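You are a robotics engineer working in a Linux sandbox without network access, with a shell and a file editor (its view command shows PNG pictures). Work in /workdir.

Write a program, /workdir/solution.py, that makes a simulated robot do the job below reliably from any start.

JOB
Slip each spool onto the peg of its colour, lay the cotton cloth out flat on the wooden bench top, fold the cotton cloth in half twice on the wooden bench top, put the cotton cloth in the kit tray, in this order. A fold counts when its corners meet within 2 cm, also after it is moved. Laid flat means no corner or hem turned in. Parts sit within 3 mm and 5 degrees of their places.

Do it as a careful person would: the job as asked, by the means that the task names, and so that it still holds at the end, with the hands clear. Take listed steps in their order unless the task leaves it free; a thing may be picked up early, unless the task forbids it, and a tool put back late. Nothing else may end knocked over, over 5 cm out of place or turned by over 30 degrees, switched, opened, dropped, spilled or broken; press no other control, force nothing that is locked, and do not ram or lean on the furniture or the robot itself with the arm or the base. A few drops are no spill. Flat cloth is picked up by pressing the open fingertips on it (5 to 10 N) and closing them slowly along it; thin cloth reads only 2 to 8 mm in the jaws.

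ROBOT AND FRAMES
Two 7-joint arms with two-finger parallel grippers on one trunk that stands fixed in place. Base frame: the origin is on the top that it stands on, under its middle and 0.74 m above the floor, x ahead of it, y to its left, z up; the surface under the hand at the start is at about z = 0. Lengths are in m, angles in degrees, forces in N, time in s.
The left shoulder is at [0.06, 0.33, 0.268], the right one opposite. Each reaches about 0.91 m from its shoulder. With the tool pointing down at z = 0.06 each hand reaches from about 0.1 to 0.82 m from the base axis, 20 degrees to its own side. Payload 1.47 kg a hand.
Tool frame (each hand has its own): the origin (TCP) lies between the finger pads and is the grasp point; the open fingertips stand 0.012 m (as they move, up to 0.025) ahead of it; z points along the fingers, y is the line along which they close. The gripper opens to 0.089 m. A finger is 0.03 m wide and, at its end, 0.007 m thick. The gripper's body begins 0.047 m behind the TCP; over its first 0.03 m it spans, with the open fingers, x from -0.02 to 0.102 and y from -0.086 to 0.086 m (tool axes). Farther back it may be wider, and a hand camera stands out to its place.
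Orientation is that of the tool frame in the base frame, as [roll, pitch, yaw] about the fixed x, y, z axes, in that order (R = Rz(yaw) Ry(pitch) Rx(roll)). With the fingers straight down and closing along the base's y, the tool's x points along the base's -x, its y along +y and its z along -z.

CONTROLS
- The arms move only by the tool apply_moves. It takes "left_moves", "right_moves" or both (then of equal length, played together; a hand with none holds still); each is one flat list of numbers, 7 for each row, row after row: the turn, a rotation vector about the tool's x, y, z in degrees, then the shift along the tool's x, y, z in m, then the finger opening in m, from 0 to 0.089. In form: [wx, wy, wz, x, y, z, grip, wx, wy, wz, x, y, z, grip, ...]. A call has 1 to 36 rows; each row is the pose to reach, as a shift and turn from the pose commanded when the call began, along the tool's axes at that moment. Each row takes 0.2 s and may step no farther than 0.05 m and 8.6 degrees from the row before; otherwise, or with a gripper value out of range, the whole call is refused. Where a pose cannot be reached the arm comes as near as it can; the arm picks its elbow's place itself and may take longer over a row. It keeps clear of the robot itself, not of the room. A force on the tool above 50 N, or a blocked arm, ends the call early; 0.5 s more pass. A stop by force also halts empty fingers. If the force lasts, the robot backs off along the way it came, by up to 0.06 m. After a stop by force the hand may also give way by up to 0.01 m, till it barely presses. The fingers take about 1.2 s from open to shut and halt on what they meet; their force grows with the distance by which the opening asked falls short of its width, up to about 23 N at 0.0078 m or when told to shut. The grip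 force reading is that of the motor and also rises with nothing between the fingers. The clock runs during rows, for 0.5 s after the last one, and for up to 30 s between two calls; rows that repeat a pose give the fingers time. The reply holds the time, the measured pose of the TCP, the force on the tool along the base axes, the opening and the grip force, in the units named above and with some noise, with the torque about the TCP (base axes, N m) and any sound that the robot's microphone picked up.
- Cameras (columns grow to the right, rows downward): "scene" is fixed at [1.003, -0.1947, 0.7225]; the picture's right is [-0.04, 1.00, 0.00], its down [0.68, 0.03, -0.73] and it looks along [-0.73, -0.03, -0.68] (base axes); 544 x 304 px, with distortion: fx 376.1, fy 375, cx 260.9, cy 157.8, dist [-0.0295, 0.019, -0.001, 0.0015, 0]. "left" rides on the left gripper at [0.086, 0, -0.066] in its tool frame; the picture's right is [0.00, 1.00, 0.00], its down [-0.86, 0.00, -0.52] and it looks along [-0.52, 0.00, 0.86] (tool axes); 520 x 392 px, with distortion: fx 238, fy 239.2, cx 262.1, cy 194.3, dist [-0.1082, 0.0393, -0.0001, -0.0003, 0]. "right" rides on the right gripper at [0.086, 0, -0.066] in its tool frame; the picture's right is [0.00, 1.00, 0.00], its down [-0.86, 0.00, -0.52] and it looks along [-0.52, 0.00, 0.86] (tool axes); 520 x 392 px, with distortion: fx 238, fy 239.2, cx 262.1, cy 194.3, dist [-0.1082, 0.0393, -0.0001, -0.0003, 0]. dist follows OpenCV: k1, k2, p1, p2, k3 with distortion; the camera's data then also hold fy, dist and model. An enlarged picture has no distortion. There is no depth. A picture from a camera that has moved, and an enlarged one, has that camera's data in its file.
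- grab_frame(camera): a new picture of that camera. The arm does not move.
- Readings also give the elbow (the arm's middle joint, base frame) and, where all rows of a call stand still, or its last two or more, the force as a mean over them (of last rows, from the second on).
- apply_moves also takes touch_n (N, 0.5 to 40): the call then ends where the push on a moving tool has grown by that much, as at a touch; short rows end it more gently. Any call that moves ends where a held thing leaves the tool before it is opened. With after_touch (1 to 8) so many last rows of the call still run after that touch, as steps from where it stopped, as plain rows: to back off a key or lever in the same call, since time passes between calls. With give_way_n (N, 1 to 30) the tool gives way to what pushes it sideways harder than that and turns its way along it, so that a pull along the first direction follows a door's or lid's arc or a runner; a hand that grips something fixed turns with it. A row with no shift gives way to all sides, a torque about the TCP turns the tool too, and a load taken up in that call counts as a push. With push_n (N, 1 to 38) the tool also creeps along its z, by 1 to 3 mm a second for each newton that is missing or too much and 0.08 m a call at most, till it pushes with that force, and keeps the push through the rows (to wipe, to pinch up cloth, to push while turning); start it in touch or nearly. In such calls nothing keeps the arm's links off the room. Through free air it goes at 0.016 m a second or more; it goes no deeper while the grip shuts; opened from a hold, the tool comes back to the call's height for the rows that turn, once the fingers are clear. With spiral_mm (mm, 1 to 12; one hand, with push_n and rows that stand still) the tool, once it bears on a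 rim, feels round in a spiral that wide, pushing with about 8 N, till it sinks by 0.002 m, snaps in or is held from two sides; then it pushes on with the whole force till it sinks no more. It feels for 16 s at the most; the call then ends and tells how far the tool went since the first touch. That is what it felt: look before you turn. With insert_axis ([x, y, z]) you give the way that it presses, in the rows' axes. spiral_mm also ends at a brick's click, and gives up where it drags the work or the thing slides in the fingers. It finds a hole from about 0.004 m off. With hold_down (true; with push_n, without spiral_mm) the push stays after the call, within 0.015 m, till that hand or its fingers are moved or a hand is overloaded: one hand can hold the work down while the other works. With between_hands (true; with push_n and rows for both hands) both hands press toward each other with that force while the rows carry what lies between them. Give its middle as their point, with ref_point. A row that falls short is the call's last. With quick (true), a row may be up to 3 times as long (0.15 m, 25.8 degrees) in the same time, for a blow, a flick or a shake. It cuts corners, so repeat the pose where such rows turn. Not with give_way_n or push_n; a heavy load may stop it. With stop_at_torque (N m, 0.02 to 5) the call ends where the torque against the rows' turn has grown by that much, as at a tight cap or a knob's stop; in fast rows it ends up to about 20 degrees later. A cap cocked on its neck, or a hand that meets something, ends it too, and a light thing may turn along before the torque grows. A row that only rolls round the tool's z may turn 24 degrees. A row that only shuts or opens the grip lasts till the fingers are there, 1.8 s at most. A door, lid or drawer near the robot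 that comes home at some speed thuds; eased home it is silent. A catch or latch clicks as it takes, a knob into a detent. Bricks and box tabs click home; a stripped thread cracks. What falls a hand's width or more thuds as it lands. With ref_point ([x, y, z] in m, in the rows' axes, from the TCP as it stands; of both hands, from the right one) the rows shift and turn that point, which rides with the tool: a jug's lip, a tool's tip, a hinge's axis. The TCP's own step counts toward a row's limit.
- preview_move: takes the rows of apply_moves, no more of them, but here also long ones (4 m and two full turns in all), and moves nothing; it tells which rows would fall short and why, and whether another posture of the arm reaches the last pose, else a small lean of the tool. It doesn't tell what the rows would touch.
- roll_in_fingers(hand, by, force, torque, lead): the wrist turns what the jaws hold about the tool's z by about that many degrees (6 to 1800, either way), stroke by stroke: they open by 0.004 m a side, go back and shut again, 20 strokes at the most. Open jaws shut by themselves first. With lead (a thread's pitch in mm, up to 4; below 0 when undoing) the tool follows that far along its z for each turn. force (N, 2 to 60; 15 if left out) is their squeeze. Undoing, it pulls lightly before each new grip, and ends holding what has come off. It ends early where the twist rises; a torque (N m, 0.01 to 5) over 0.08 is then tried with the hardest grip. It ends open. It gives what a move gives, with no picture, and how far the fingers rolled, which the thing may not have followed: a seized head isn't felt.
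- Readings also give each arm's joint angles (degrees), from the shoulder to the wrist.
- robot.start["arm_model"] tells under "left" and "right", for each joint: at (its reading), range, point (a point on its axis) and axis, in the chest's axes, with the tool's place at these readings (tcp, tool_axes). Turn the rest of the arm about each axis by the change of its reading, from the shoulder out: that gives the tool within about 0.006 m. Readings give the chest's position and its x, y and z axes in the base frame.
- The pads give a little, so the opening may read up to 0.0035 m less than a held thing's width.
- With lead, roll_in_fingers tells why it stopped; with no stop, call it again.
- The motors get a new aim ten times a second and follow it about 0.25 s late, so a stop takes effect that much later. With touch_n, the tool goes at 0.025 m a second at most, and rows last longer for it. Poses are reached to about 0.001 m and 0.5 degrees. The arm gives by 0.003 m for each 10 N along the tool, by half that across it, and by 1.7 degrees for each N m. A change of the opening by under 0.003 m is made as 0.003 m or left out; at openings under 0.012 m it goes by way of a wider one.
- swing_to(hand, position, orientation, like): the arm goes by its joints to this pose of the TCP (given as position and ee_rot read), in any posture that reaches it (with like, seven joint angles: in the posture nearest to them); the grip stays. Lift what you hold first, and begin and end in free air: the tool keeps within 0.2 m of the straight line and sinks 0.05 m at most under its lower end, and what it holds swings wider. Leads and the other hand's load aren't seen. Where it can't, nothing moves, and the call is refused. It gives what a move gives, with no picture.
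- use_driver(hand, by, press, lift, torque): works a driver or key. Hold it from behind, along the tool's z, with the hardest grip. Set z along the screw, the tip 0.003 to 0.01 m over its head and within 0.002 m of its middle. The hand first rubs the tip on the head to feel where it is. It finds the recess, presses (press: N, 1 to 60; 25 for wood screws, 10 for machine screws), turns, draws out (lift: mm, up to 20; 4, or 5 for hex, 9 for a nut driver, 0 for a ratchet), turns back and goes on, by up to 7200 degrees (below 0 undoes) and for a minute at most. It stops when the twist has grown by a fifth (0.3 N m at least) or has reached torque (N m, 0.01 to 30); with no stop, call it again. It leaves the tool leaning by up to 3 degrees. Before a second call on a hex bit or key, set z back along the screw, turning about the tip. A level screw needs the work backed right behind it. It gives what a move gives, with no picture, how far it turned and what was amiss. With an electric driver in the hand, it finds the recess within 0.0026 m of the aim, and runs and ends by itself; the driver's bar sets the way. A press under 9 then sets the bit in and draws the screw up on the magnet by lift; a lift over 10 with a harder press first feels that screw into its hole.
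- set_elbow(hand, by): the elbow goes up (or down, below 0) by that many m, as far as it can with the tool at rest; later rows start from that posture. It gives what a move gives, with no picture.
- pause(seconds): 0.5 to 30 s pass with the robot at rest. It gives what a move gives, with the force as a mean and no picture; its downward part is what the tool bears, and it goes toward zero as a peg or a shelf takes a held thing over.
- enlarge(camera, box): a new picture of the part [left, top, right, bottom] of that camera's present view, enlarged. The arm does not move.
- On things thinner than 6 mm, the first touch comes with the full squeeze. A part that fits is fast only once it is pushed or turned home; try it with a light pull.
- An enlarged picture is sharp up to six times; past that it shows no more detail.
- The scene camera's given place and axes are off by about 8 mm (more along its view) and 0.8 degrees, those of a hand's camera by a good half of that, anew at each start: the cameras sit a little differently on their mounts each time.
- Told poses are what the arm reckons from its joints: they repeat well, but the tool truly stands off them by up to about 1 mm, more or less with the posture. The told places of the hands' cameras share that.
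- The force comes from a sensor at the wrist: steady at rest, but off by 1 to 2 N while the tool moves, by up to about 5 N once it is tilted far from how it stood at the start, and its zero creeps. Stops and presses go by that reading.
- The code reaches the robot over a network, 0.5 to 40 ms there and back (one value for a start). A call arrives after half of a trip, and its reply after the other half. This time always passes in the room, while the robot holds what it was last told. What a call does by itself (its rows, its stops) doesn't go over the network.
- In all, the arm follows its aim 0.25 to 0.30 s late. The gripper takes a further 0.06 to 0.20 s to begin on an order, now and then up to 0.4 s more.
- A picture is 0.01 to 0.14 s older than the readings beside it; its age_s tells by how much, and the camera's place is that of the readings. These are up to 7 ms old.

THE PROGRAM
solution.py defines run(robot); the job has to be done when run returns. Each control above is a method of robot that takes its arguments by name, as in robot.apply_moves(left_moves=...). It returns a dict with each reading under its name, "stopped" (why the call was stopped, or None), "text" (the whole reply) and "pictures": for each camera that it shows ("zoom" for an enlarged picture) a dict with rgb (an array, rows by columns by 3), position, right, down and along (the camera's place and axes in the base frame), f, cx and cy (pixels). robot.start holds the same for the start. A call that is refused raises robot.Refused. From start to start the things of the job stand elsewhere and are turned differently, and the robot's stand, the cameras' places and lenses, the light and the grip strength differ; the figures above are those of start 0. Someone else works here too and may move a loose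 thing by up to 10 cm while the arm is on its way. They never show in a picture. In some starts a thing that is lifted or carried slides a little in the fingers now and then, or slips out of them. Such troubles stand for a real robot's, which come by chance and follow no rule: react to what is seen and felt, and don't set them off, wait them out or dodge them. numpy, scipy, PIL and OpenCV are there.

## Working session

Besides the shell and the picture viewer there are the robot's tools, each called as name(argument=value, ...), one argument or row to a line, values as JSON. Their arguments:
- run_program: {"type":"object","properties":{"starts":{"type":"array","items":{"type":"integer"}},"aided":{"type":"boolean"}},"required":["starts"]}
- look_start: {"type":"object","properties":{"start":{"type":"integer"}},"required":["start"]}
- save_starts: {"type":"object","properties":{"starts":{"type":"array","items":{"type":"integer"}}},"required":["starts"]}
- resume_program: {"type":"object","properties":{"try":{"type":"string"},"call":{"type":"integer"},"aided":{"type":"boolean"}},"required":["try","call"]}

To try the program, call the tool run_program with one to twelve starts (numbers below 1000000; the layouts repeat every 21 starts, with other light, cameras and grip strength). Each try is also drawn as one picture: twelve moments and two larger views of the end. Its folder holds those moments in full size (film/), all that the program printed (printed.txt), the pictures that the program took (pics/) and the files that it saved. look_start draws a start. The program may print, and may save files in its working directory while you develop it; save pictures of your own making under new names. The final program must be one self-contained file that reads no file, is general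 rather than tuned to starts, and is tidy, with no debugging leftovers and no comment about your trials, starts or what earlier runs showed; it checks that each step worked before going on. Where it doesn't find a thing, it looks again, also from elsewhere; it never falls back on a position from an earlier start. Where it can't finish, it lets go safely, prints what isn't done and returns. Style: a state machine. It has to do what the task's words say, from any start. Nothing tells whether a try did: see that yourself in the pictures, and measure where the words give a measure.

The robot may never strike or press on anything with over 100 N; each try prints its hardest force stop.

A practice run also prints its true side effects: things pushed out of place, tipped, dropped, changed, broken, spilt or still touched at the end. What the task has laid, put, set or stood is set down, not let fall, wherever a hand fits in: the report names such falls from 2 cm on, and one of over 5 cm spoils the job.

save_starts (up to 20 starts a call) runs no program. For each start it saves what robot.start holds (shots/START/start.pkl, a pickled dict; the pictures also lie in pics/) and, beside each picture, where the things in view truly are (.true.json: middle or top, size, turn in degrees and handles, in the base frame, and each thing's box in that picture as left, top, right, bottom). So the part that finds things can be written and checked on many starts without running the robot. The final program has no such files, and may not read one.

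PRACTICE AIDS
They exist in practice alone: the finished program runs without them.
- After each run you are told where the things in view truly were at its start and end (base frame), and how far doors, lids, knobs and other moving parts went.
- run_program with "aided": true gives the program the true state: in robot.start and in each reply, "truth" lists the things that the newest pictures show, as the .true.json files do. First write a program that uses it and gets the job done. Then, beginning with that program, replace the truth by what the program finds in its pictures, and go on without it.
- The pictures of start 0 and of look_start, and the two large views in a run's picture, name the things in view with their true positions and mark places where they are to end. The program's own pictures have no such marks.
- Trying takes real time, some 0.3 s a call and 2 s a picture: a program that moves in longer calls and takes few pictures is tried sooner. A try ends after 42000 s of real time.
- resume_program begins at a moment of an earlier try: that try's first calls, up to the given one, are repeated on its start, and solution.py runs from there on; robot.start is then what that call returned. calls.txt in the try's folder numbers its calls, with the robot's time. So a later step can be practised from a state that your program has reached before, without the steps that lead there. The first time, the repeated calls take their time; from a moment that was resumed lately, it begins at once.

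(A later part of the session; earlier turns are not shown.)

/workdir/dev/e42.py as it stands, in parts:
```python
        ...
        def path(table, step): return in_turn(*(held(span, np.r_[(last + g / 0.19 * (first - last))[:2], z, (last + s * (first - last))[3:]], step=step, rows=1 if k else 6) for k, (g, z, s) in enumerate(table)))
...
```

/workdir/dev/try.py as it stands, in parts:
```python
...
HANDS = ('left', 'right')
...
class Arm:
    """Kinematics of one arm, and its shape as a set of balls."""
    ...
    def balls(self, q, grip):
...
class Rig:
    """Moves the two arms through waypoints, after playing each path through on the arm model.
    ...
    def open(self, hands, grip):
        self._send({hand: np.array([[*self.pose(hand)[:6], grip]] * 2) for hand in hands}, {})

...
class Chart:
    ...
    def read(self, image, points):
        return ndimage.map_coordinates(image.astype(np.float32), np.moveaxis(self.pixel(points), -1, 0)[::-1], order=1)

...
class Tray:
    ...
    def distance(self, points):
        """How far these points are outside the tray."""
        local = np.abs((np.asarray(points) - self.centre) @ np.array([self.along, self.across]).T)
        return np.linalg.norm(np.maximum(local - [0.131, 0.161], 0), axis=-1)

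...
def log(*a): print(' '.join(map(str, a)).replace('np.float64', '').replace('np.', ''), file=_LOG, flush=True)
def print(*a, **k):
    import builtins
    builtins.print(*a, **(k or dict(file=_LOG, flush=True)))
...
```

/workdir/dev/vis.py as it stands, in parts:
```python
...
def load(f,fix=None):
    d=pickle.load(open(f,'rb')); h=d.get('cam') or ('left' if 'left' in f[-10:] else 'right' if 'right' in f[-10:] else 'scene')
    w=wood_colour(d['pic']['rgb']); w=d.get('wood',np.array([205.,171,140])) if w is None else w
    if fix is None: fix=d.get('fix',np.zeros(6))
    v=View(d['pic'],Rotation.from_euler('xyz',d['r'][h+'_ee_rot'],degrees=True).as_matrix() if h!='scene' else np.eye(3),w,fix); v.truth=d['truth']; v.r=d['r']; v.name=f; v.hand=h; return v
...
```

View /workdir/dev/v.png

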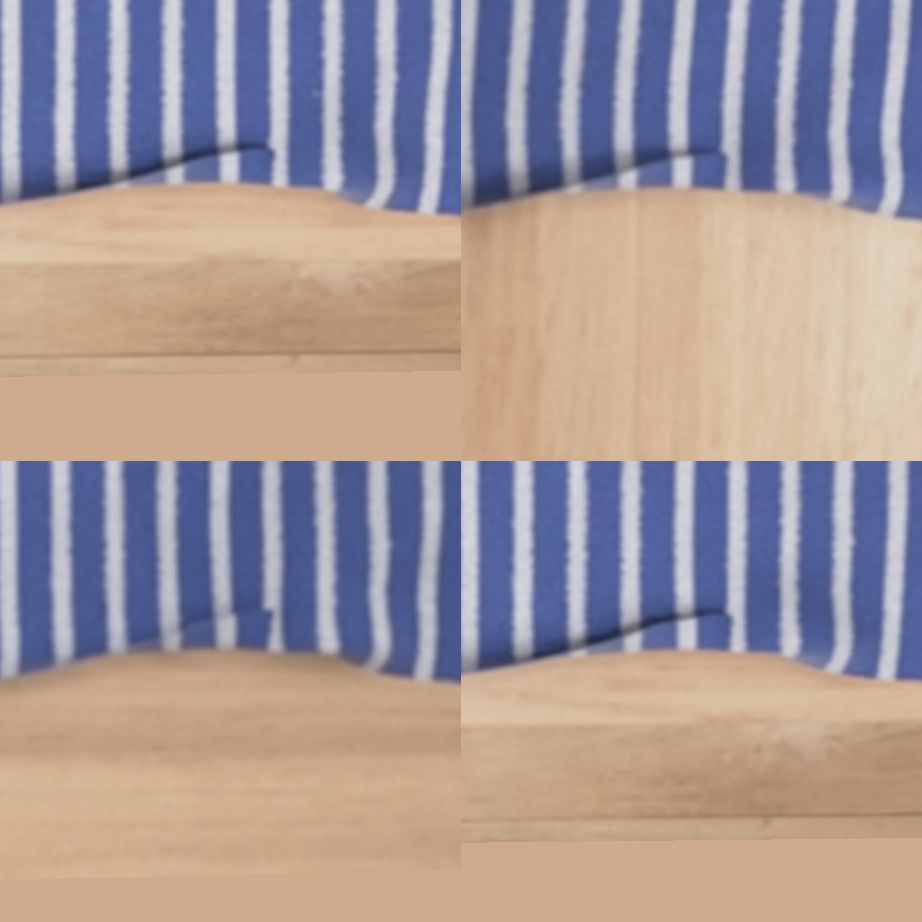

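```bash
cd /workdir; for s in 152 168 151; do echo == $s; awk '/STATE bring_out/{f=1} /STATE inspect/{if(f)g=1; f=0} f&&/push_n/{print prev; print} {prev=$0} g&&/TRUE/{print; g=0}' runs/045_start$s/log.txt | cut -c1-200 | head -$([ $s = 152 ] && echo 75 || echo 12); done
```

```text
== 152
  [289] t=580.2 r p=[0.5409, -0.059, 0.0238] o=[-179, 0, 0] F=[0.0, -0.2, 1.0] w=0.0888 gf=0.0 j=[33, 32, -4, 109, 3, 39, 26]  
  [290] t=583.6 r p=[0.5798, -0.0586, 0.014] o=[-180, 0, 0] F=[-1.4, -0.5, 4.4] w=0.0888 gf=0.9 j=[31, 39, -4, 100, 4, 42, 25] push_n=5 
TRUE inspect1 call 294 [[269, -151, 1], [621, -145, 10], [626, -143, 5], [301, -113, 1]] open 0.5 top 0.01 spread [50, 357]
  [296] t=592.9 r p=[0.5575, -0.0579, 0.0255] o=[-179, 0, 0] F=[-0.1, -0.4, 1.0] w=0.0888 gf=0.1 j=[32, 34, -3, 105, 3, 41, 26]  
  [297] t=595.7 r p=[0.5787, -0.0582, 0.0143] o=[180, 0, 0] F=[-0.2, -0.3, 1.9] w=0.0888 gf=0.4 j=[31, 38, -4, 100, 3, 42, 26] push_n=5 
TRUE inspect1 call 301 [[269, -151, 1], [621, -145, 10], [626, -143, 5], [301, -113, 1]] open 0.5 top 0.01 spread [50, 357]
  [303] t=603.6 r p=[0.5591, -0.0584, 0.025] o=[-180, 0, 0] F=[0.1, -0.4, 1.2] w=0.0888 gf=0.1 j=[32, 35, -3, 104, 3, 41, 26]  
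  [304] t=606.4 r p=[0.5794, -0.0582, 0.0141] o=[180, 0, 0] F=[0.0, -0.1, 2.9] w=0.0888 gf=0.6 j=[31, 39, -4, 100, 3, 42, 26] push_n=5 
TRUE inspect1 call 308 [[269, -151, 1], [621, -145, 10], [626, -143, 5], [301, -113, 1]] open 0.5 top 0.01 spread [50, 357]
  [310] t=614.1 r p=[0.5593, -0.0586, 0.0248] o=[-180, 0, 0] F=[-0.1, -0.4, 1.2] w=0.0888 gf=0.1 j=[32, 35, -4, 104, 3, 41, 26]  
  [311] t=616.9 r p=[0.5795, -0.0585, 0.0142] o=[-180, 0, 0] F=[0.2, -0.7, 2.3] w=0.0888 gf=0.1 j=[31, 39, -4, 100, 3, 42, 25] push_n=5 
TRUE inspect1 call 315 [[269, -151, 1], [621, -145, 10], [625, -143, 5], [301, -113, 1]] open 0.5 top 0.01 spread [50, 356]
  [317] t=624.5 r p=[0.5599, -0.0578, 0.0249] o=[-180, 0, 0] F=[-0.1, -0.4, 1.2] w=0.0888 gf=0.0 j=[32, 35, -4, 104, 3, 41, 26]  
  [318] t=627.4 r p=[0.5805, -0.058, 0.0141] o=[180, 0, 0] F=[-0.3, -0.3, 2.6] w=0.0888 gf=0.1 j=[31, 39, -4, 99, 4, 42, 25] push_n=5 
TRUE inspect1 call 322 [[269, -151, 1], [621, -145, 10], [625, -143, 5], [301, -113, 1]] open 0.5 top 0.01 spread [50, 356]
  [324] t=635.1 r p=[0.559, -0.0578, 0.0246] o=[-180, 0, 0] F=[0.0, -0.4, 1.2] w=0.0888 gf=0.1 j=[32, 35, -4, 104, 3, 41, 26]  
  [325] t=637.9 r p=[0.5803, -0.0582, 0.014] o=[-180, 0, 0] F=[-0.5, -0.3, 3.1] w=0.0888 gf=0.6 j=[31, 39, -4, 99, 3, 42, 25] push_n=5 
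TRUE inspect1 call 329 [[269, -151, 1], [620, -146, 10], [625, -143, 5], [301, -113, 1]] open 0.5 top 0.01 spread [50, 356]
  [331] t=645.4 r p=[0.5573, -0.0596, 0.0227] o=[-180, 0, 0] F=[-0.3, -0.5, 1.1] w=0.0888 gf=0.0 j=[32, 35, -3, 105, 3, 41, 26]  
  [332] t=648.2 r p=[0.5789, -0.059, 0.0141] o=[180, 0, 0] F=[-1.4, -0.8, 4.3] w=0.0888 gf=1.1 j=[30, 39, -3, 100, 4, 42, 25] push_n=5 
TRUE inspect1 call 336 [[276, -150, 1], [626, -146, 9], [632, -144, 5], [308, -113, 1]] open 0.5 top 0.009 spread [49, 356]
  [338] t=655.9 r p=[0.5655, -0.0604, 0.0226] o=[-180, 0, 0] F=[-0.3, -0.5, 1.1] w=0.0888 gf=0.0 j=[31, 36, -3, 103, 3, 41, 26]  
  [339] t=658.7 r p=[0.579, -0.0595, 0.0139] o=[-180, 0, 0] F=[-1.6, -0.7, 4.5] w=0.0888 gf=1.0 j=[30, 38, -3, 100, 3, 42, 26] push_n=5 
TRUE inspect1 call 343 [[279, -150, 1], [630, -146, 9], [636, -144, 4], [311, -113, 1]] open 0.5 top 0.009 spread [49, 357]
  [345] t=666.6 r p=[0.5688, -0.058, 0.0247] o=[-180, 0, 0] F=[-0.1, -0.5, 1.2] w=0.0888 gf=0.0 j=[31, 36, -3, 102, 3, 41, 26]  
  [346] t=669.4 r p=[0.5804, -0.0579, 0.0141] o=[-180, 0, 0] F=[-0.8, -0.6, 3.8] w=0.0888 gf=0.7 j=[30, 39, -3, 100, 3, 42, 26] push_n=5 
TRUE inspect1 call 350 [[279, -150, 1], [630, -146, 9], [636, -143, 4], [311, -113, 1]] open 0.5 top 0.009 spread [49, 357]
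  [352] t=677.2 r p=[0.5693, -0.0589, 0.0241] o=[-180, 0, 0] F=[-0.3, -0.3, 1.1] w=0.0888 gf=0.1 j=[31, 36, -3, 102, 3, 42, 26]  
  [353] t=680.0 r p=[0.5801, -0.0589, 0.0138] o=[-180, 0, 0] F=[-0.3, 0.1, 3.9] w=0.0888 gf=0.3 j=[30, 39, -3, 100, 3, 42, 25] push_n=5 
TRUE inspect1 call 357 [[279, -150, 1], [629, -147, 9], [636, -144, 4], [311, -113, 1]] open 0.5 top 0.009 spread [49, 357]
  [359] t=687.9 r p=[0.569, -0.0588, 0.0251] o=[-179, 0, 0] F=[-0.2, -0.3, 1.1] w=0.0888 gf=0.0 j=[31, 36, -3, 102, 3, 43, 26]  
  [360] t=690.6 r p=[0.5799, -0.0588, 0.0141] o=[-180, 0, 0] F=[-1.0, -0.7, 3.6] w=0.0888 gf=1.0 j=[30, 39, -3, 99, 3, 42, 26] push_n=5 
TRUE inspect1 call 364 [[279, -150, 1], [630, -147, 9], [636, -144, 4], [311, -113, 1]] open 0.5 top 0.009 spread [49, 357]
  [366] t=698.5 r p=[0.5695, -0.0591, 0.0246] o=[-180, 0, 0] F=[-0.2, -0.5, 0.9] w=0.0888 gf=0.0 j=[31, 36, -3, 102, 3, 42, 26]  
  [367] t=701.3 r p=[0.5799, -0.0586, 0.014] o=[-180, 0, 0] F=[-0.8, -0.1, 3.9] w=0.0888 gf=0.3 j=[30, 39, -3, 99, 3, 42, 25] push_n=5 
TRUE inspect1 call 371 [[280, -150, 1], [631, -146, 9], [638, -144, 4], [313, -113, 1]] open 0.49 top 0.009 spread [50, 358]
  [373] t=709.1 r p=[0.5697, -0.0595, 0.0245] o=[-180, 0, 0] F=[-0.1, -0.4, 1.0] w=0.0888 gf=0.1 j=[30, 36, -3, 102, 3, 42, 25]  
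  [374] t=711.9 r p=[0.5798, -0.0594, 0.0138] o=[180, 0, 0] F=[-1.7, -0.8, 5.6] w=0.0888 gf=0.3 j=[30, 39, -3, 100, 3, 42, 26] push_n=5 
TRUE inspect1 call 378 [[283, -150, 1], [634, -146, 9], [640, -144, 3], [315, -113, 1]] open 0.5 top 0.009 spread [49, 357]
  [380] t=719.8 r p=[0.5719, -0.0604, 0.0235] o=[-180, 0, 0] F=[-0.1, -0.3, 0.9] w=0.0888 gf=0.0 j=[30, 36, -3, 102, 3, 42, 26]  
  [381] t=722.6 r p=[0.5799, -0.0594, 0.0139] o=[-180, 0, 0] F=[-1.6, -0.4, 5.6] w=0.0888 gf=0.5 j=[30, 38, -3, 100, 3, 41, 26] push_n=5 
TRUE inspect1 call 385 [[288, -149, 1], [639, -146, 8], [643, -144, -6], [320, -112, 1]] open 0.5 top 0.008 spread [49, 355]
  [537] t=1063.5 r p=[0.5411, -0.0589, 0.0237] o=[-179, 0, 0] F=[-0.5, 0.2, 1.1] w=0.0888 gf=0.1 j=[33, 32, -4, 109, 3, 39, 26]  
  [538] t=1066.9 r p=[0.5796, -0.0584, 0.014] o=[-180, 0, 0] F=[-1.6, 0.2, 4.3] w=0.0888 gf=0.7 j=[31, 39, -4, 100, 4, 42, 25] push_n=5 
TRUE inspect1 call 542 [[267, -148, 1], [621, -140, 5], [626, -144, 7], [273, -146, 2]] open 0.51 top 0.012 spread [7, 359]
  [544] t=1077.2 r p=[0.5582, -0.0573, 0.0227] o=[-180, 0, 0] F=[-0.5, 0.0, 1.0] w=0.0888 gf=0.1 j=[32, 35, -4, 104, 3, 41, 26]  
  [545] t=1080.0 r p=[0.5792, -0.0563, 0.014] o=[-180, 0, 0] F=[-1.9, -0.4, 4.8] w=0.0888 gf=0.5 j=[31, 39, -4, 99, 3, 42, 25] push_n=5 
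TRUE inspect1 call 549 [[270, -147, 1], [625, -141, 5], [629, -144, 7], [276, -145, 2]] open 0.51 top 0.012 spread [6, 359]
  [551] t=1090.1 r p=[0.5639, -0.0575, 0.0233] o=[-180, 0, 0] F=[-0.2, 0.0, 1.0] w=0.0888 gf=0.0 j=[32, 35, -4, 103, 3, 41, 26]  
  [552] t=1092.9 r p=[0.5803, -0.0567, 0.0137] o=[180, 0, 0] F=[-2.1, 0.1, 5.8] w=0.0888 gf=0.6 j=[31, 39, -4, 99, 3, 42, 26] push_n=5 
TRUE inspect1 call 556 [[272, -147, 1], [626, -141, 5], [631, -144, 7], [278, -145, 2]] open 0.51 top 0.012 spread [6, 359]
  [558] t=1102.4 r p=[0.564, -0.0576, 0.0224] o=[-180, 0, 0] F=[-0.5, -0.1, 1.2] w=0.0888 gf=0.1 j=[31, 36, -3, 103, 3, 41, 26]  
  [559] t=1105.2 r p=[0.5803, -0.0568, 0.0141] o=[180, 0, 0] F=[-1.5, -0.2, 4.4] w=0.0888 gf=0.5 j=[30, 39, -3, 99, 3, 42, 26] push_n=5 
TRUE inspect1 call 563 [[278, -146, 1], [633, -141, 5], [637, -144, 7], [284, -144, 2]] open 0.51 top 0.012 spread [6, 359]
  [565] t=1115.3 r p=[0.5697, -0.0564, 0.0228] o=[180, 0, 0] F=[-0.5, 0.0, 1.1] w=0.0888 gf=0.1 j=[31, 36, -3, 102, 3, 42, 27]  
  [566] t=1118.1 r p=[0.5796, -0.0562, 0.0141] o=[180, 0, 0] F=[-2.0, -0.3, 4.2] w=0.0888 gf=0.7 j=[31, 39, -3, 99, 3, 42, 26] push_n=5 
TRUE inspect1 call 570 [[280, -146, 1], [634, -141, 4], [639, -144, 7], [286, -144, 2]] open 0.52 top 0.012 spread [7, 359]
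  [572] t=1125.9 r p=[0.5715, -0.0567, 0.0227] o=[179, 0, 0] F=[-0.8, -0.1, 1.1] w=0.0888 gf=0.1 j=[31, 37, -3, 101, 3, 42, 27]  
  [573] t=1128.7 r p=[0.5789, -0.0566, 0.0142] o=[180, 0, 0] F=[-2.0, -0.4, 4.4] w=0.0888 gf=0.8 j=[30, 39, -3, 100, 3, 42, 26] push_n=5 
TRUE inspect1 call 577 [[281, -146, 1], [635, -140, 4], [640, -143, 6], [287, -144, 2]] open 0.52 top 0.012 spread [6, 359]
  [607] t=1197.1 r p=[0.5559, -0.0853, 0.0239] o=[158, 0, 0] F=[-0.7, 0.0, 1.4] w=0.0888 gf=0.0 j=[28, 32, -2, 109, 1, 39, 47]  
  [608] t=1200.1 r p=[0.5826, -0.0853, 0.0151] o=[180, 0, 0] F=[-1.4, -0.4, 4.8] w=0.0888 gf=0.1 j=[23, 37, 3, 102, -3, 41, 27] push_n=5 
TRUE inspect2 call 612 [[650, -19, -11], [635, -12, 3], [647, -18, 0], [650, -20, -4]] open 0.26 top 0.02 spread [7, 22]
  [614] t=1206.3 r p=[0.5658, -0.0859, 0.0243] o=[165, 0, 0] F=[-0.9, 0.2, 1.4] w=0.0888 gf=0.1 j=[24, 34, 2, 106, -2, 40, 42]  
  [615] t=1209.1 r p=[0.5831, -0.0853, 0.0151] o=[-180, 0, 0] F=[-1.6, 0.6, 3.7] w=0.0888 gf=0.7 j=[21, 37, 5, 102, -5, 41, 28] push_n=5 
TRUE inspect2 call 619 [[650, -18, -11], [636, -12, 3], [647, -18, 0], [651, -20, -4]] open 0.27 top 0.02 spread [7, 21]
  [621] t=1217.0 r p=[0.5654, -0.0862, 0.0241] o=[166, 0, 0] F=[-0.9, 0.2, 1.1] w=0.0888 gf=0.0 j=[21, 34, 5, 106, -4, 40, 43]  
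  [622] t=1219.7 r p=[0.5827, -0.0856, 0.0152] o=[180, 0, 0] F=[-1.8, -0.3, 4.2] w=0.0888 gf=0.4 j=[19, 37, 7, 102, -7, 41, 30] push_n=5 
TRUE inspect2 call 626 [[651, -17, -11], [636, -11, 2], [647, -17, 0], [651, -19, -4]] open 0.26 top 0.02 spread [7, 21]
  [628] t=1227.4 r p=[0.5678, -0.0866, 0.0237] o=[166, 0, 0] F=[-0.6, 0.3, 1.2] w=0.0888 gf=0.0 j=[20, 34, 7, 106, -6, 41, 43]  
  [629] t=1230.2 r p=[0.5829, -0.0863, 0.015] o=[180, 0, 0] F=[-1.4, 0.0, 4.6] w=0.0888 gf=0.1 j=[17, 37, 9, 102, -9, 41, 31] push_n=5 
TRUE inspect2 call 633 [[649, -13, -12], [636, -7, 2], [647, -12, -1], [651, -14, -5]] open 0.26 top 0.02 spread [7, 20]
== 168
  [264] t=457.6 r p=[0.545, -0.2807, 0.0246] o=[-180, 0, 0] F=[-0.1, 0.1, 0.2] w=0.0888 gf=0.0 j=[7, 23, -1, 125, 1, 33, 5]  
  [265] t=460.8 r p=[0.5807, -0.2807, 0.0134] o=[-180, 0, 0] F=[-1.5, -0.3, 6.0] w=0.0893 gf=0.7 j=[7, 29, -1, 116, 1, 34, 4] push_n=5 
TRUE inspect1 call 269 [[286, -373, 1], [645, -368, 0], [644, -368, 1], [289, -372, 2]] open 0.52 top 0.007 spread [3, 359]
  [299] t=525.3 r p=[0.5473, -0.2889, 0.0242] o=[-178, 0, 0] F=[-0.2, -0.1, 0.5] w=0.0888 gf=0.1 j=[6, 23, -1, 124, 1, 33, 2]  
  [300] t=528.5 r p=[0.5829, -0.2891, 0.0142] o=[-180, 0, 0] F=[-2.0, 0.2, 5.9] w=0.0888 gf=0.3 j=[6, 29, -1, 116, 1, 35, 4] push_n=5 
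TRUE inspect2 call 304 [[644, -202, -10], [641, -200, 3], [646, -202, -2], [645, -203, -3]] open 0.26 top 0.02 spread [7, 13]
== 151
  [176] t=326.6 r p=[0.5387, -0.0565, 0.0236] o=[176, 0, 0] F=[-0.2, 0.2, -0.5] w=0.0883 gf=0.1 j=[36, 32, -7, 109, 6, 39, 30]  
  [177] t=330.0 r p=[0.5797, -0.0549, 0.0141] o=[-180, 0, 0] F=[-2.0, 0.6, 4.4] w=0.0893 gf=1.5 j=[33, 39, -6, 99, 5, 42, 24] push_n=5 
TRUE inspect1 call 181 [[637, -140, -9], [636, -138, 16], [286, -130, 6], [286, -141, 1]] open 0.52 top 0.029 spread [25, 351]
  [210] t=398.5 r p=[0.55, -0.0444, 0.025] o=[-179, 0, 0] F=[-0.6, 0.2, -0.5] w=0.0888 gf=0.0 j=[30, 34, 1, 105, -1, 41, 29]  
  [211] t=401.7 r p=[0.5823, -0.0433, 0.015] o=[180, 0, 0] F=[-2.6, 0.6, 4.9] w=0.0893 gf=0.8 j=[28, 40, 0, 97, 0, 43, 29] push_n=5 
TRUE inspect2 call 215 [[643, 39, 0], [643, 41, -5], [643, 39, -7], [632, 47, -16]] open 0.25 top 0.016 spread [5, 21]
```

```bash
cd /workdir; grep -n -B14 -A3 "STOP" runs/045_start168/log.txt | cut -c1-260 | sed -n 1,40p; grep -A4 "STOP" runs/045_start168/printed.txt | head; cat runs/045_start168/printed.txt | head; grep TROUBLE runs/045_start168/log.txt | cut -c1-500
```

```text
8-  [12] t=17.9 l p=[0.4997, 0.1598, 0.1702] o=[-140, 0, 0] F=[0.2, -0.1, 0.1] w=0.0888 gf=0.2 j=[8, 4, 14, 122, -1, 54, 62]  
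9-  [12] t=17.9 r p=[0.4995, -0.16, 0.1705] o=[140, 0, 0] F=[0.4, -0.1, 0.4] w=0.0888 gf=0.0 j=[8, 4, 13, 122, -1, 54, 62]  
10-SURVEY front 617 right -817 tray [445, 30] cloth [205, -630] {'left': ([6, 3, -1], [0.13, 0.1, 0.25]), 'right': ([-6, -1, 4], [-0.2, -0.34, 0.23])}
11-STATE mount_spools t 17.9 real 31
12-  [15] t=23.8 l swing p=[0.4783, 0.3672, 0.2697] o=[-175, 0, 0] F=[0.1, 0.1, 0.0] w=0.0888 gf=0.0 j=[-4, -11, -1, 122, 0, 69, 0]  
13-  [16] t=25.8 r swing p=[0.3989, -0.014, 0.346] o=[-137, 12, 11] F=[-0.1, -0.3, 0.2] w=0.0888 gf=0.1 j=[41, -16, 2, 120, 1, 60, -1]  
14-  [18] t=27.7 r swing p=[0.4786, -0.3678, 0.2696] o=[175, 0, 0] F=[0.2, 0.1, 0.1] w=0.0888 gf=0.0 j=[-5, -11, 0, 122, 0, 69, 0]  
15-  [19] t=29.9 l swing p=[0.5243, 0.0878, 0.1598] o=[153, 0, 0] F=[-0.1, 0.2, -0.2] w=0.0888 gf=0.1 j=[26, 14, 1, 111, 0, 55, 0]  
16-  [20] t=31.9 l p=[0.5242, 0.0871, 0.147] o=[152, 0, 0] F=[0.3, -0.2, 0.1] w=0.056 gf=0.0 j=[26, 15, 1, 112, 0, 53, 0]  
17-  [22] t=33.2 l p=[0.5228, 0.087, 0.0804] o=[152, 0, 0] F=[0.2, 0.0, 0.1] w=0.056 gf=0.1 j=[26, 21, 1, 116, -1, 43, 0]  
18-  [23] t=34.9 l p=[0.5222, 0.0878, 0.0516] o=[152, 0, 0] F=[0.1, 0.0, 0.2] w=0.056 gf=0.0 j=[26, 24, 1, 116, -1, 40, 1] touch_n=7 
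19-  [24] t=36.5 l p=[0.5221, 0.0874, 0.0517] o=[152, 0, 0] F=[0.1, 0.1, 0.1] w=0.0328 gf=27.9 j=[26, 24, 1, 116, -1, 39, 1]  
20-  [25] t=38.4 l p=[0.3777, -0.089, 0.1167] o=[127, 0, 0] F=[0.3, 0.2, 0.0] w=0.0328 gf=27.6 j=[40, 19, 13, 113, -6, 49, 4]  
21-  [27] t=39.6 l p=[0.3765, -0.0905, 0.1121] o=[127, 0, 0] F=[0.0, 0.0, -0.3] w=0.0328 gf=27.8 j=[40, 19, 13, 113, -6, 48, 4]  
22:  [28] t=41.6 l p=[0.3766, -0.0897, 0.092] o=[127, 0, 0] F=[0.1, -0.1, -0.4] w=0.0328 gf=27.7 j=[41, 21, 13, 114, -6, 45, 4] touch_n=3 STOP stopped in row 7 (left hand): the force on the tool changed by as much as was asked; the commanded pose now li
23-  [29] t=44.4 l p=[0.3762, -0.0907, 0.0518] o=[127, 0, 0] F=[-1.0, 1.3, 3.9] w=0.0328 gf=27.4 j=[41, 25, 12, 115, -8, 40, 6] touch_n=9 
24-SLIP_ON (True_, [376.5, -90.3], 0, (0.0398))
25-  [30] t=46.0 l p=[0.3763, -0.0906, 0.0518] o=[127, 0, 0] F=[0.1, 0.0, 0.4] w=0.0451 gf=0.0 j=[41, 25, 12, 115, -8, 40, 6]  
26-  [31] t=46.9 l p=[0.3759, -0.0903, 0.1141] o=[127, 0, 0] F=[0.1, -0.1, 0.0] w=0.0451 gf=0.0 j=[40, 19, 14, 113, -6, 48, 4]  
27-  [32] t=49.3 l p=[0.4016, 0.1266, 0.1479] o=[149, 0, 0] F=[0.4, -0.1, 0.0] w=0.0557 gf=0.1 j=[26, -7, 4, 139, 1, 48, 0]  
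28-  [34] t=51.3 l p=[0.3986, 0.1275, 0.0797] o=[149, 0, 0] F=[0.1, -0.2, 0.1] w=0.0557 gf=0.0 j=[26, 1, 5, 144, 0, 36, 0]  
29-  [35] t=53.0 l p=[0.3987, 0.1268, 0.0524] o=[149, 0, 0] F=[-0.2, 0.2, -0.1] w=0.0557 gf=0.0 j=[26, 5, 5, 144, -1, 30, 1] touch_n=7 
30-  [36] t=54.6 l p=[0.3985, 0.1265, 0.0526] o=[149, 0, 0] F=[0.0, 0.0, 0.3] w=0.0333 gf=27.4 j=[26, 5, 5, 144, -1, 30, 1]  
31-  [37] t=56.7 l p=[0.4942, -0.1177, 0.1166] o=[134, 0, 0] F=[0.6, 0.3, 0.1] w=0.0333 gf=27.9 j=[39, 36, 9, 85, -6, 59, 4]  
32-  [39] t=58.0 l p=[0.492, -0.1198, 0.1118] o=[134, 0, 0] F=[0.2, 0.0, -0.3] w=0.0333 gf=28.2 j=[39, 37, 9, 86, -6, 58, 4]  
33:  [40] t=62.0 l p=[0.4917, -0.1202, 0.0527] o=[134, 0, 0] F=[0.3, -0.2, 0.6] w=0.0333 gf=28.4 j=[40, 42, 9, 88, -7, 51, 4] touch_n=3 STOP stopped in row 16 (left hand): the force on the tool changed by as much as was asked; the commanded pose now l
34-SLIP_ON (True_, [493.0, -119.9], 0, (0.0407))
35-  [41] t=63.1 l p=[0.4917, -0.1202, 0.0526] o=[134, 0, 0] F=[0.2, 0.1, 0.0] w=0.0451 gf=0.0 j=[40, 42, 9, 88, -7, 51, 4]  
36-  [42] t=64.1 l p=[0.4916, -0.1195, 0.1156] o=[134, 0, 0] F=[0.2, 0.1, -0.4] w=0.0451 gf=0.2 j=[39, 36, 9, 86, -6, 59, 4]  
37-  [43] t=65.4 l p=[0.3859, 0.0279, 0.147] o=[137, 0, 0] F=[-0.4, 0.0, -0.1] w=0.056 gf=0.0 j=[33, 1, 10, 130, 0, 49, 0]  
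38-  [45] t=66.6 l p=[0.3837, 0.0278, 0.0802] o=[137, 0, 0] F=[-0.1, 0.1, -0.2] w=0.056 gf=0.0 j=[33, 9, 10, 133, -2, 38, 2]  
39-  [46] t=68.4 l p=[0.384, 0.0269, 0.0517] o=[137, 0, 0] F=[-0.2, 0.1, 0.1] w=0.056 gf=0.0 j=[33, 13, 10, 134, -4, 34, 3] touch_n=7 
40-  [47] t=69.8 l p=[0.384, 0.0268, 0.0519] o=[137, 0, 0] F=[0.0, 0.2, 0.3] w=0.0339 gf=28.0 j=[33, 13, 10, 134, -4, 34, 3]  
41-  [48] t=71.3 l p=[0.4356, -0.1039, 0.1161] o=[131, 0, 0] F=[0.3, -0.4, -0.2] w=0.0339 gf=28.1 j=[38, 27, 13, 101, -7, 53, 5]  
42-  [50] t=72.5 l p=[0.4341, -0.1057, 0.1123] o=[130, 0, 0] F=[0.3, 0.1, -0.2] w=0.0336 gf=28.2 j=[38, 28, 13, 100, -8, 53, 5]  
43:  [51] t=76.6 l p=[0.4341, -0.1058, 0.0518] o=[130, 0, 0] F=[0.2, -0.5, 0.4] w=0.0336 gf=28.1 j=[39, 33, 12, 102, -9, 45, 6] touch_n=3 STOP stopped in row 16 (left hand): the force on the tool changed by as much as was asked; the commanded pose now l
44-SLIP_ON (True_, [434.0, -106.2], 0, (0.0398))
45-  [52] t=77.8 l p=[0.434, -0.1057, 0.0517] o=[130, 0, 0] F=[0.0, -0.2, 0.0] w=0.0445 gf=0.1 j=[39, 33, 12, 102, -9, 45, 6]  
46-  [53] t=78.7 l p=[0.433, -0.1051, 0.1156] o=[130, 0, 0] F=[0.1, -0.1, -0.3] w=0.0445 gf=0.0 j=[38, 27, 13, 100, -8, 53, 5]  
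47-  [54] t=79.9 l p=[0.476, -0.0043, 0.1468] o=[141, 0, 0] F=[-0.1, -0.3, 0.3] w=0.0557 gf=0.1 j=[30, 17, 10, 109, -4, 54, 2]  
TROUBLE stopped in row 6 (left hand): the arm was blocked (arm near the other arm); the commanded pose is now the measured one ['smooth:1998', 'smooth:1626', 'g:2143', 'stroke:1392', '<genexpr>:1392', 'slide:1381', 'go:349'] rwall-8
TROUBLE stopped in row 6 (left hand): the arm was blocked (arm near the other arm); the commanded pose is now the measured one ['smooth:1998', 'smooth:1626', 'g:2143', 'stroke:1392', '<genexpr>:1392', 'slide:1381', 'go:349'] rwall-14
TROUBLE stopped in row 6 (left hand): the arm was blocked (arm near the other arm); the commanded pose is now the measured one ['smooth:1998', 'smooth:1626', 'g:2143', 'stroke:1392', '<genexpr>:1392', 'slide:1381', 'go:349'] rwall-14
```

```bash
cd /workdir; cat > /tmp/slip.py <<'E'
import re,glob,sys,numpy as np,ast
rows=[]
for f in sorted(sum((glob.glob(f'/workdir/runs/{r}_start*/log.txt') for r in sys.argv[1:]),[])):
    L=open(f).read().split('\n'); true=None; state=None
    for i,l in enumerate(L):
        if l.startswith('STATE'): state=l.split()[1]
        if l.startswith('TRUE inspect'):
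            new=np.array(ast.literal_eval(re.search(r'(\[\[.*\]\])',l).group(1)))
            if 'pend' in dir() and pend: rows.append(pend+[np.median(new[:,0]-true[:,0]),f.split('/')[-2]]); 
            pend=None; true=new
        if state=='bring_out' and 'push_n' in l:
            g=lambda l,k: ast.literal_eval(re.search(k+r'=(\[.*?\])',l).group(1))
            pend=[g(L[i-1],'F')[2],g(l,'F')[2],(g(l,'p')[0]-g(L[i-1],'p')[0])*1000]
a=np.array([r[:4] for r in rows])
for lo,hi in ((-3,-1),(-1,-0.5),(-0.5,0),(0,0.5),(0.5,0.8),(0.8,1),(1,3)):
    m=(a[:,0]>=lo)&(a[:,0]<hi)&(np.abs(a[:,2])>8)
    if m.any(): print(lo,hi,m.sum(),'end force',a[m,1].mean().round(1),'lost mm',np.percentile(np.sign(a[m,2])*(a[m,2]-a[m,3]),[10,50,90]).round(1))
E
python3 /tmp/slip.py 041 042 043 044 045; grep -B8 -A3 "near the other" runs/045_start168/log.txt | cut -c1-230 | head -16; grep -c "near the other" runs/0[34]*/log.txt | grep -v ":0"
```

```text
-1 -0.5 10 end force 4.9 lost mm [1.1 2.4 6. ]
-0.5 0 40 end force 4.9 lost mm [-0.3  1.7  5.9]
0 0.5 60 end force 5.1 lost mm [0.5 2.  9.5]
0.5 0.8 10 end force 5.2 lost mm [0.6 3.9 8.6]
0.8 1 2 end force 4.8 lost mm [3.6 5.9 8.3]
1 3 21 end force 4.0 lost mm [10.  16.8 21.5]
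  [149] t=254.3 r p=[0.3968, -0.3978, 0.4458] o=[-180, 13, 0] F=[0.0, -0.3, 0.2] w=0.0885 gf=0.0 j=[-12, -32, -1, 114, 3, 86, -13]  
SEEN inspect0 area 0.966 cut 0 ('corners', [[618, -540], [555, -196], [207, -257], [277, -595]], 'sides', [346, 350, 353, 346], 'gaps', [3, 2, 1, 0]) -> smooth
TRUE inspect0 call 151 [[204, -257, 1], [551, -198, 12], [618, -540, 4], [271, -599, 1]] open 0.98 top 0.015 spread [349, 501]
STATE smooth t 254.3 real 449
  [152] t=257.4 r swing p=[0.587, -0.5178, 0.1605] o=[145, 0, 0] F=[0.0, 0.2, 0.2] w=0.0885 gf=0.0 j=[-17, 20, -3, 102, 1, 58, 14]  
  [153] t=260.4 l swing p=[0.24, -0.2771, 0.1599] o=[146, 0, 0] F=[0.4, 0.0, -0.1] w=0.0888 gf=0.0 j=[72, 36, 1, 78, -1, 66, 40]  
  [154] t=262.5 l p=[0.2377, -0.2809, 0.1015] o=[146, 0, 0] F=[0.3, -0.3, 0.3] w=0.0 gf=20.9 j=[68, 40, 8, 82, -6, 59, 43]  
  [154] t=262.5 r p=[0.5871, -0.5181, 0.0991] o=[145, 0, 0] F=[0.0, 0.2, 0.3] w=0.0 gf=22.8 j=[-19, 26, -1, 105, 0, 50, 15]  
  [155] t=264.2 l p=[0.2277, -0.2698, 0.0314] o=[146, 0, 0] F=[0.1, -0.3, 0.1] w=0.0 gf=21.1 j=[68, 43, 8, 89, -7, 48, 44]  STOP stopped in row 6 (left hand): the arm was blocked (arm near the other arm); the commanded pose is now
  [155] t=264.2 r p=[0.5985, -0.5266, 0.0328] o=[145, 0, 0] F=[0.0, -0.1, 0.1] w=0.0 gf=22.5 j=[-19, 34, -1, 103, 1, 42, 14]  STOP stopped in row 6 (left hand): the arm was blocked (arm near the other arm); the commanded pose is n
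STROKE failed (None, {'left': [207, -257], 'right': [618, -540]}, 'pull', 0, rwall-8)
TROUBLE stopped in row 6 (left hand): the arm was blocked (arm near the other arm); the commanded pose is now the measured one ['smooth:1998', 'smooth:1626', 'g:2143', 'stroke:1392', '<genexpr>:1392', 'slide:1381', 'go:349'] rwall
TRUE trouble call 155 [[204, -257, 1], [551, -198, 12], [618, -540, 4], [271, -599, 1]] open 0.98 top 0.015 spread [349, 501]
smooth: stopped in row 6 (left hand): the arm was blocked (arm near the other arm); the commanded pose is now the measured one
  [156] t=265.8 l p=[0.2275, -0.2699, 0.0351] o=[146, 0, 0] F=[0.2, 0.0, 0.1] w=0.0 gf=20.5 j=[68, 43, 8, 89, -6, 49, 44] touch_n=5 
  [156] t=265.8 r p=[0.5986, -0.5267, 0.0362] o=[145, 0, 0] F=[0.0, 0.0, -0.1] w=0.0 gf=22.4 j=[-19, 34, -1, 103, 1, 43, 14] touch_n=5 
runs/037_start66/log.txt:1
runs/041_start108/log.txt:2
runs/042_start129/log.txt:1
runs/045_start168/log.txt:12
```

```bash
cd /workdir; cat > /tmp/gap.py <<'E'
import re,glob,sys,ast,pickle; sys.path.insert(0,'/workdir/dev')
from vis import *
st=pickle.load(open('/workdir/shots/0/start.pkl','rb'))
class R: start=st
rig=Rig(R())
res=[]
for f in sorted(glob.glob('/workdir/runs/0[34]*_start*/log.txt')):
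    if f.split('/')[-2][:3]<'035': continue
    cur={}; state=None; L=open(f).read().split('\n')
    for i,l in enumerate(L):
        if l.startswith('STATE'): state=l.split()[1]
        m=re.match(r'\s+\[(\d+)\] t=\S+ (l|r)',l)
        if not m: continue
        h='left' if m.group(2)=='l' else 'right'
        cur[h]=(np.array(ast.literal_eval(re.search(r'j=(\[.*?\])',l).group(1)),float),float(re.search(r' w=(\S+)',l).group(1)))
        if len(cur)<2 or (i+1<len(L) and L[i+1].startswith(f'  [{m.group(1)}]')): continue
        if state in('survey','inspect'): continue
        b={h:rig.arm[h].balls(*cur[h]) for h in HANDS}
        D=spatial.distance.cdist(b['left'],b['right'])-Arm.RADII[:,None]-Arm.RADII
        D2=D.copy(); D2[Arm.HAND,Arm.HAND]=1
        k=np.unravel_index(D2.argmin(),D.shape)
        if D2.min()<0.03 or 'near the other' in l: res.append((round(D2.min()*1000),tuple(map(int,k)),f.split('/')[-2],m.group(1),state,'STOP' if 'near the other' in l else ''))
for r in sorted(res)[:60]: print(r)
print([r for r in res if r[-1]])
E
python3 /tmp/gap.py
```

```text
(3, (12, 6), '043_start126', '204', 'fold_once', '')
(3, (22, 14), '044_start136', '83', 'spread', '')
(4, (22, 1), '044_start136', '82', 'spread', '')
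(5, (22, 14), '035_start27', '75', 'spread', '')
(6, (22, 1), '035_start31', '81', 'spread', '')
(6, (22, 1), '042_start114', '93', 'spread', '')
(7, (11, 12), '045_start171', '884', 'spread', '')
(7, (12, 10), '044_start135', '90', 'spread', '')
(7, (22, 1), '036_start51', '95', 'spread', '')
(8, (12, 11), '035_start34', '82', 'spread', '')
(8, (22, 1), '042_start114', '92', 'spread', '')
(9, (12, 6), '041_start105', '378', 'fold_once', '')
(9, (12, 11), '041_start113', '76', 'spread', '')
(9, (15, 22), '037_start66', '306', 'stow', '')
(9, (22, 14), '044_start136', '79', 'spread', '')
(10, (12, 10), '036_start59', '88', 'spread', '')
(10, (12, 11), '035_start34', '81', 'spread', '')
(10, (22, 1), '044_start136', '80', 'spread', '')
(11, (12, 10), '042_start121', '78', 'spread', '')
(11, (12, 11), '036_start50', '74', 'spread', '')
(11, (12, 11), '036_start50', '75', 'spread', '')
(11, (12, 11), '040_start94', '81', 'spread', '')
(11, (22, 1), '044_start136', '81', 'spread', '')
(11, (22, 2), '044_start136', '78', 'spread', '')
(12, (12, 6), '042_start120', '279', 'fold_once', '')
(12, (12, 11), '035_start27', '77', 'spread', '')
(12, (12, 11), '037_start73', '109', 'spread', '')
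(12, (12, 11), '040_start94', '82', 'spread', '')
(12, (12, 11), '041_start113', '77', 'spread', '')
(12, (12, 11), '041_start113', '78', 'spread', '')
(12, (12, 11), '044_start134', '77', 'spread', '')
(12, (12, 11), '044_start134', '78', 'spread', '')
(12, (15, 22), '043_start150', '531', 'stow', '')
(12, (17, 2), '044_start143', '121', 'spread', '')
(12, (22, 2), '044_start143', '119', 'spread', '')
(12, (22, 2), '044_start143', '120', 'spread', '')
(13, (11, 12), '042_start120', '111', 'spread', '')
(13, (12, 2), '044_start143', '123', 'spread', '')
(13, (12, 10), '040_start91', '79', 'spread', '')
(13, (12, 10), '042_start129', '75', 'spread', '')
(13, (12, 10), '044_start142', '76', 'spread', '')
(13, (12, 11), '035_start27', '78', 'spread', '')
(13, (22, 1), '035_start31', '79', 'spread', '')
(13, (22, 1), '040_start97', '95', 'spread', '')
(13, (22, 2), '045_start152', '90', 'spread', '')
(13, (22, 2), '045_start152', '91', 'spread', '')
(14, (12, 2), '044_start143', '122', 'spread', '')
(14, (12, 2), '044_start143', '124', 'spread', '')
(14, (12, 6), '045_start168', '253', 'fold_once', '')
(14, (12, 11), '035_start27', '79', 'spread', '')
(14, (12, 11), '036_start50', '73', 'spread', '')
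(14, (12, 11), '042_start121', '79', 'spread', '')
(14, (12, 11), '042_start121', '81', 'spread', '')
(14, (12, 11), '042_start121', '82', 'spread', '')
(14, (12, 11), '042_start129', '77', 'spread', '')
(14, (12, 11), '044_start142', '80', 'spread', '')
(14, (17, 2), '037_start80', '93', 'spread', '')
(14, (22, 1), '040_start97', '93', 'spread', '')
(14, (22, 1), '040_start97', '94', 'spread', '')
(14, (22, 2), '040_start97', '90', 'spread', '')
[(31, (15, 22), '041_start108', '222', 'stow', 'STOP'), (50, (12, 14), '045_start168', '155', 'smooth', 'STOP'), (48, (12, 3), '045_start168', '172', 'smooth', 'STOP'), (44, (12, 14), '045_start168', '189', 'smooth', 'STOP')]
```

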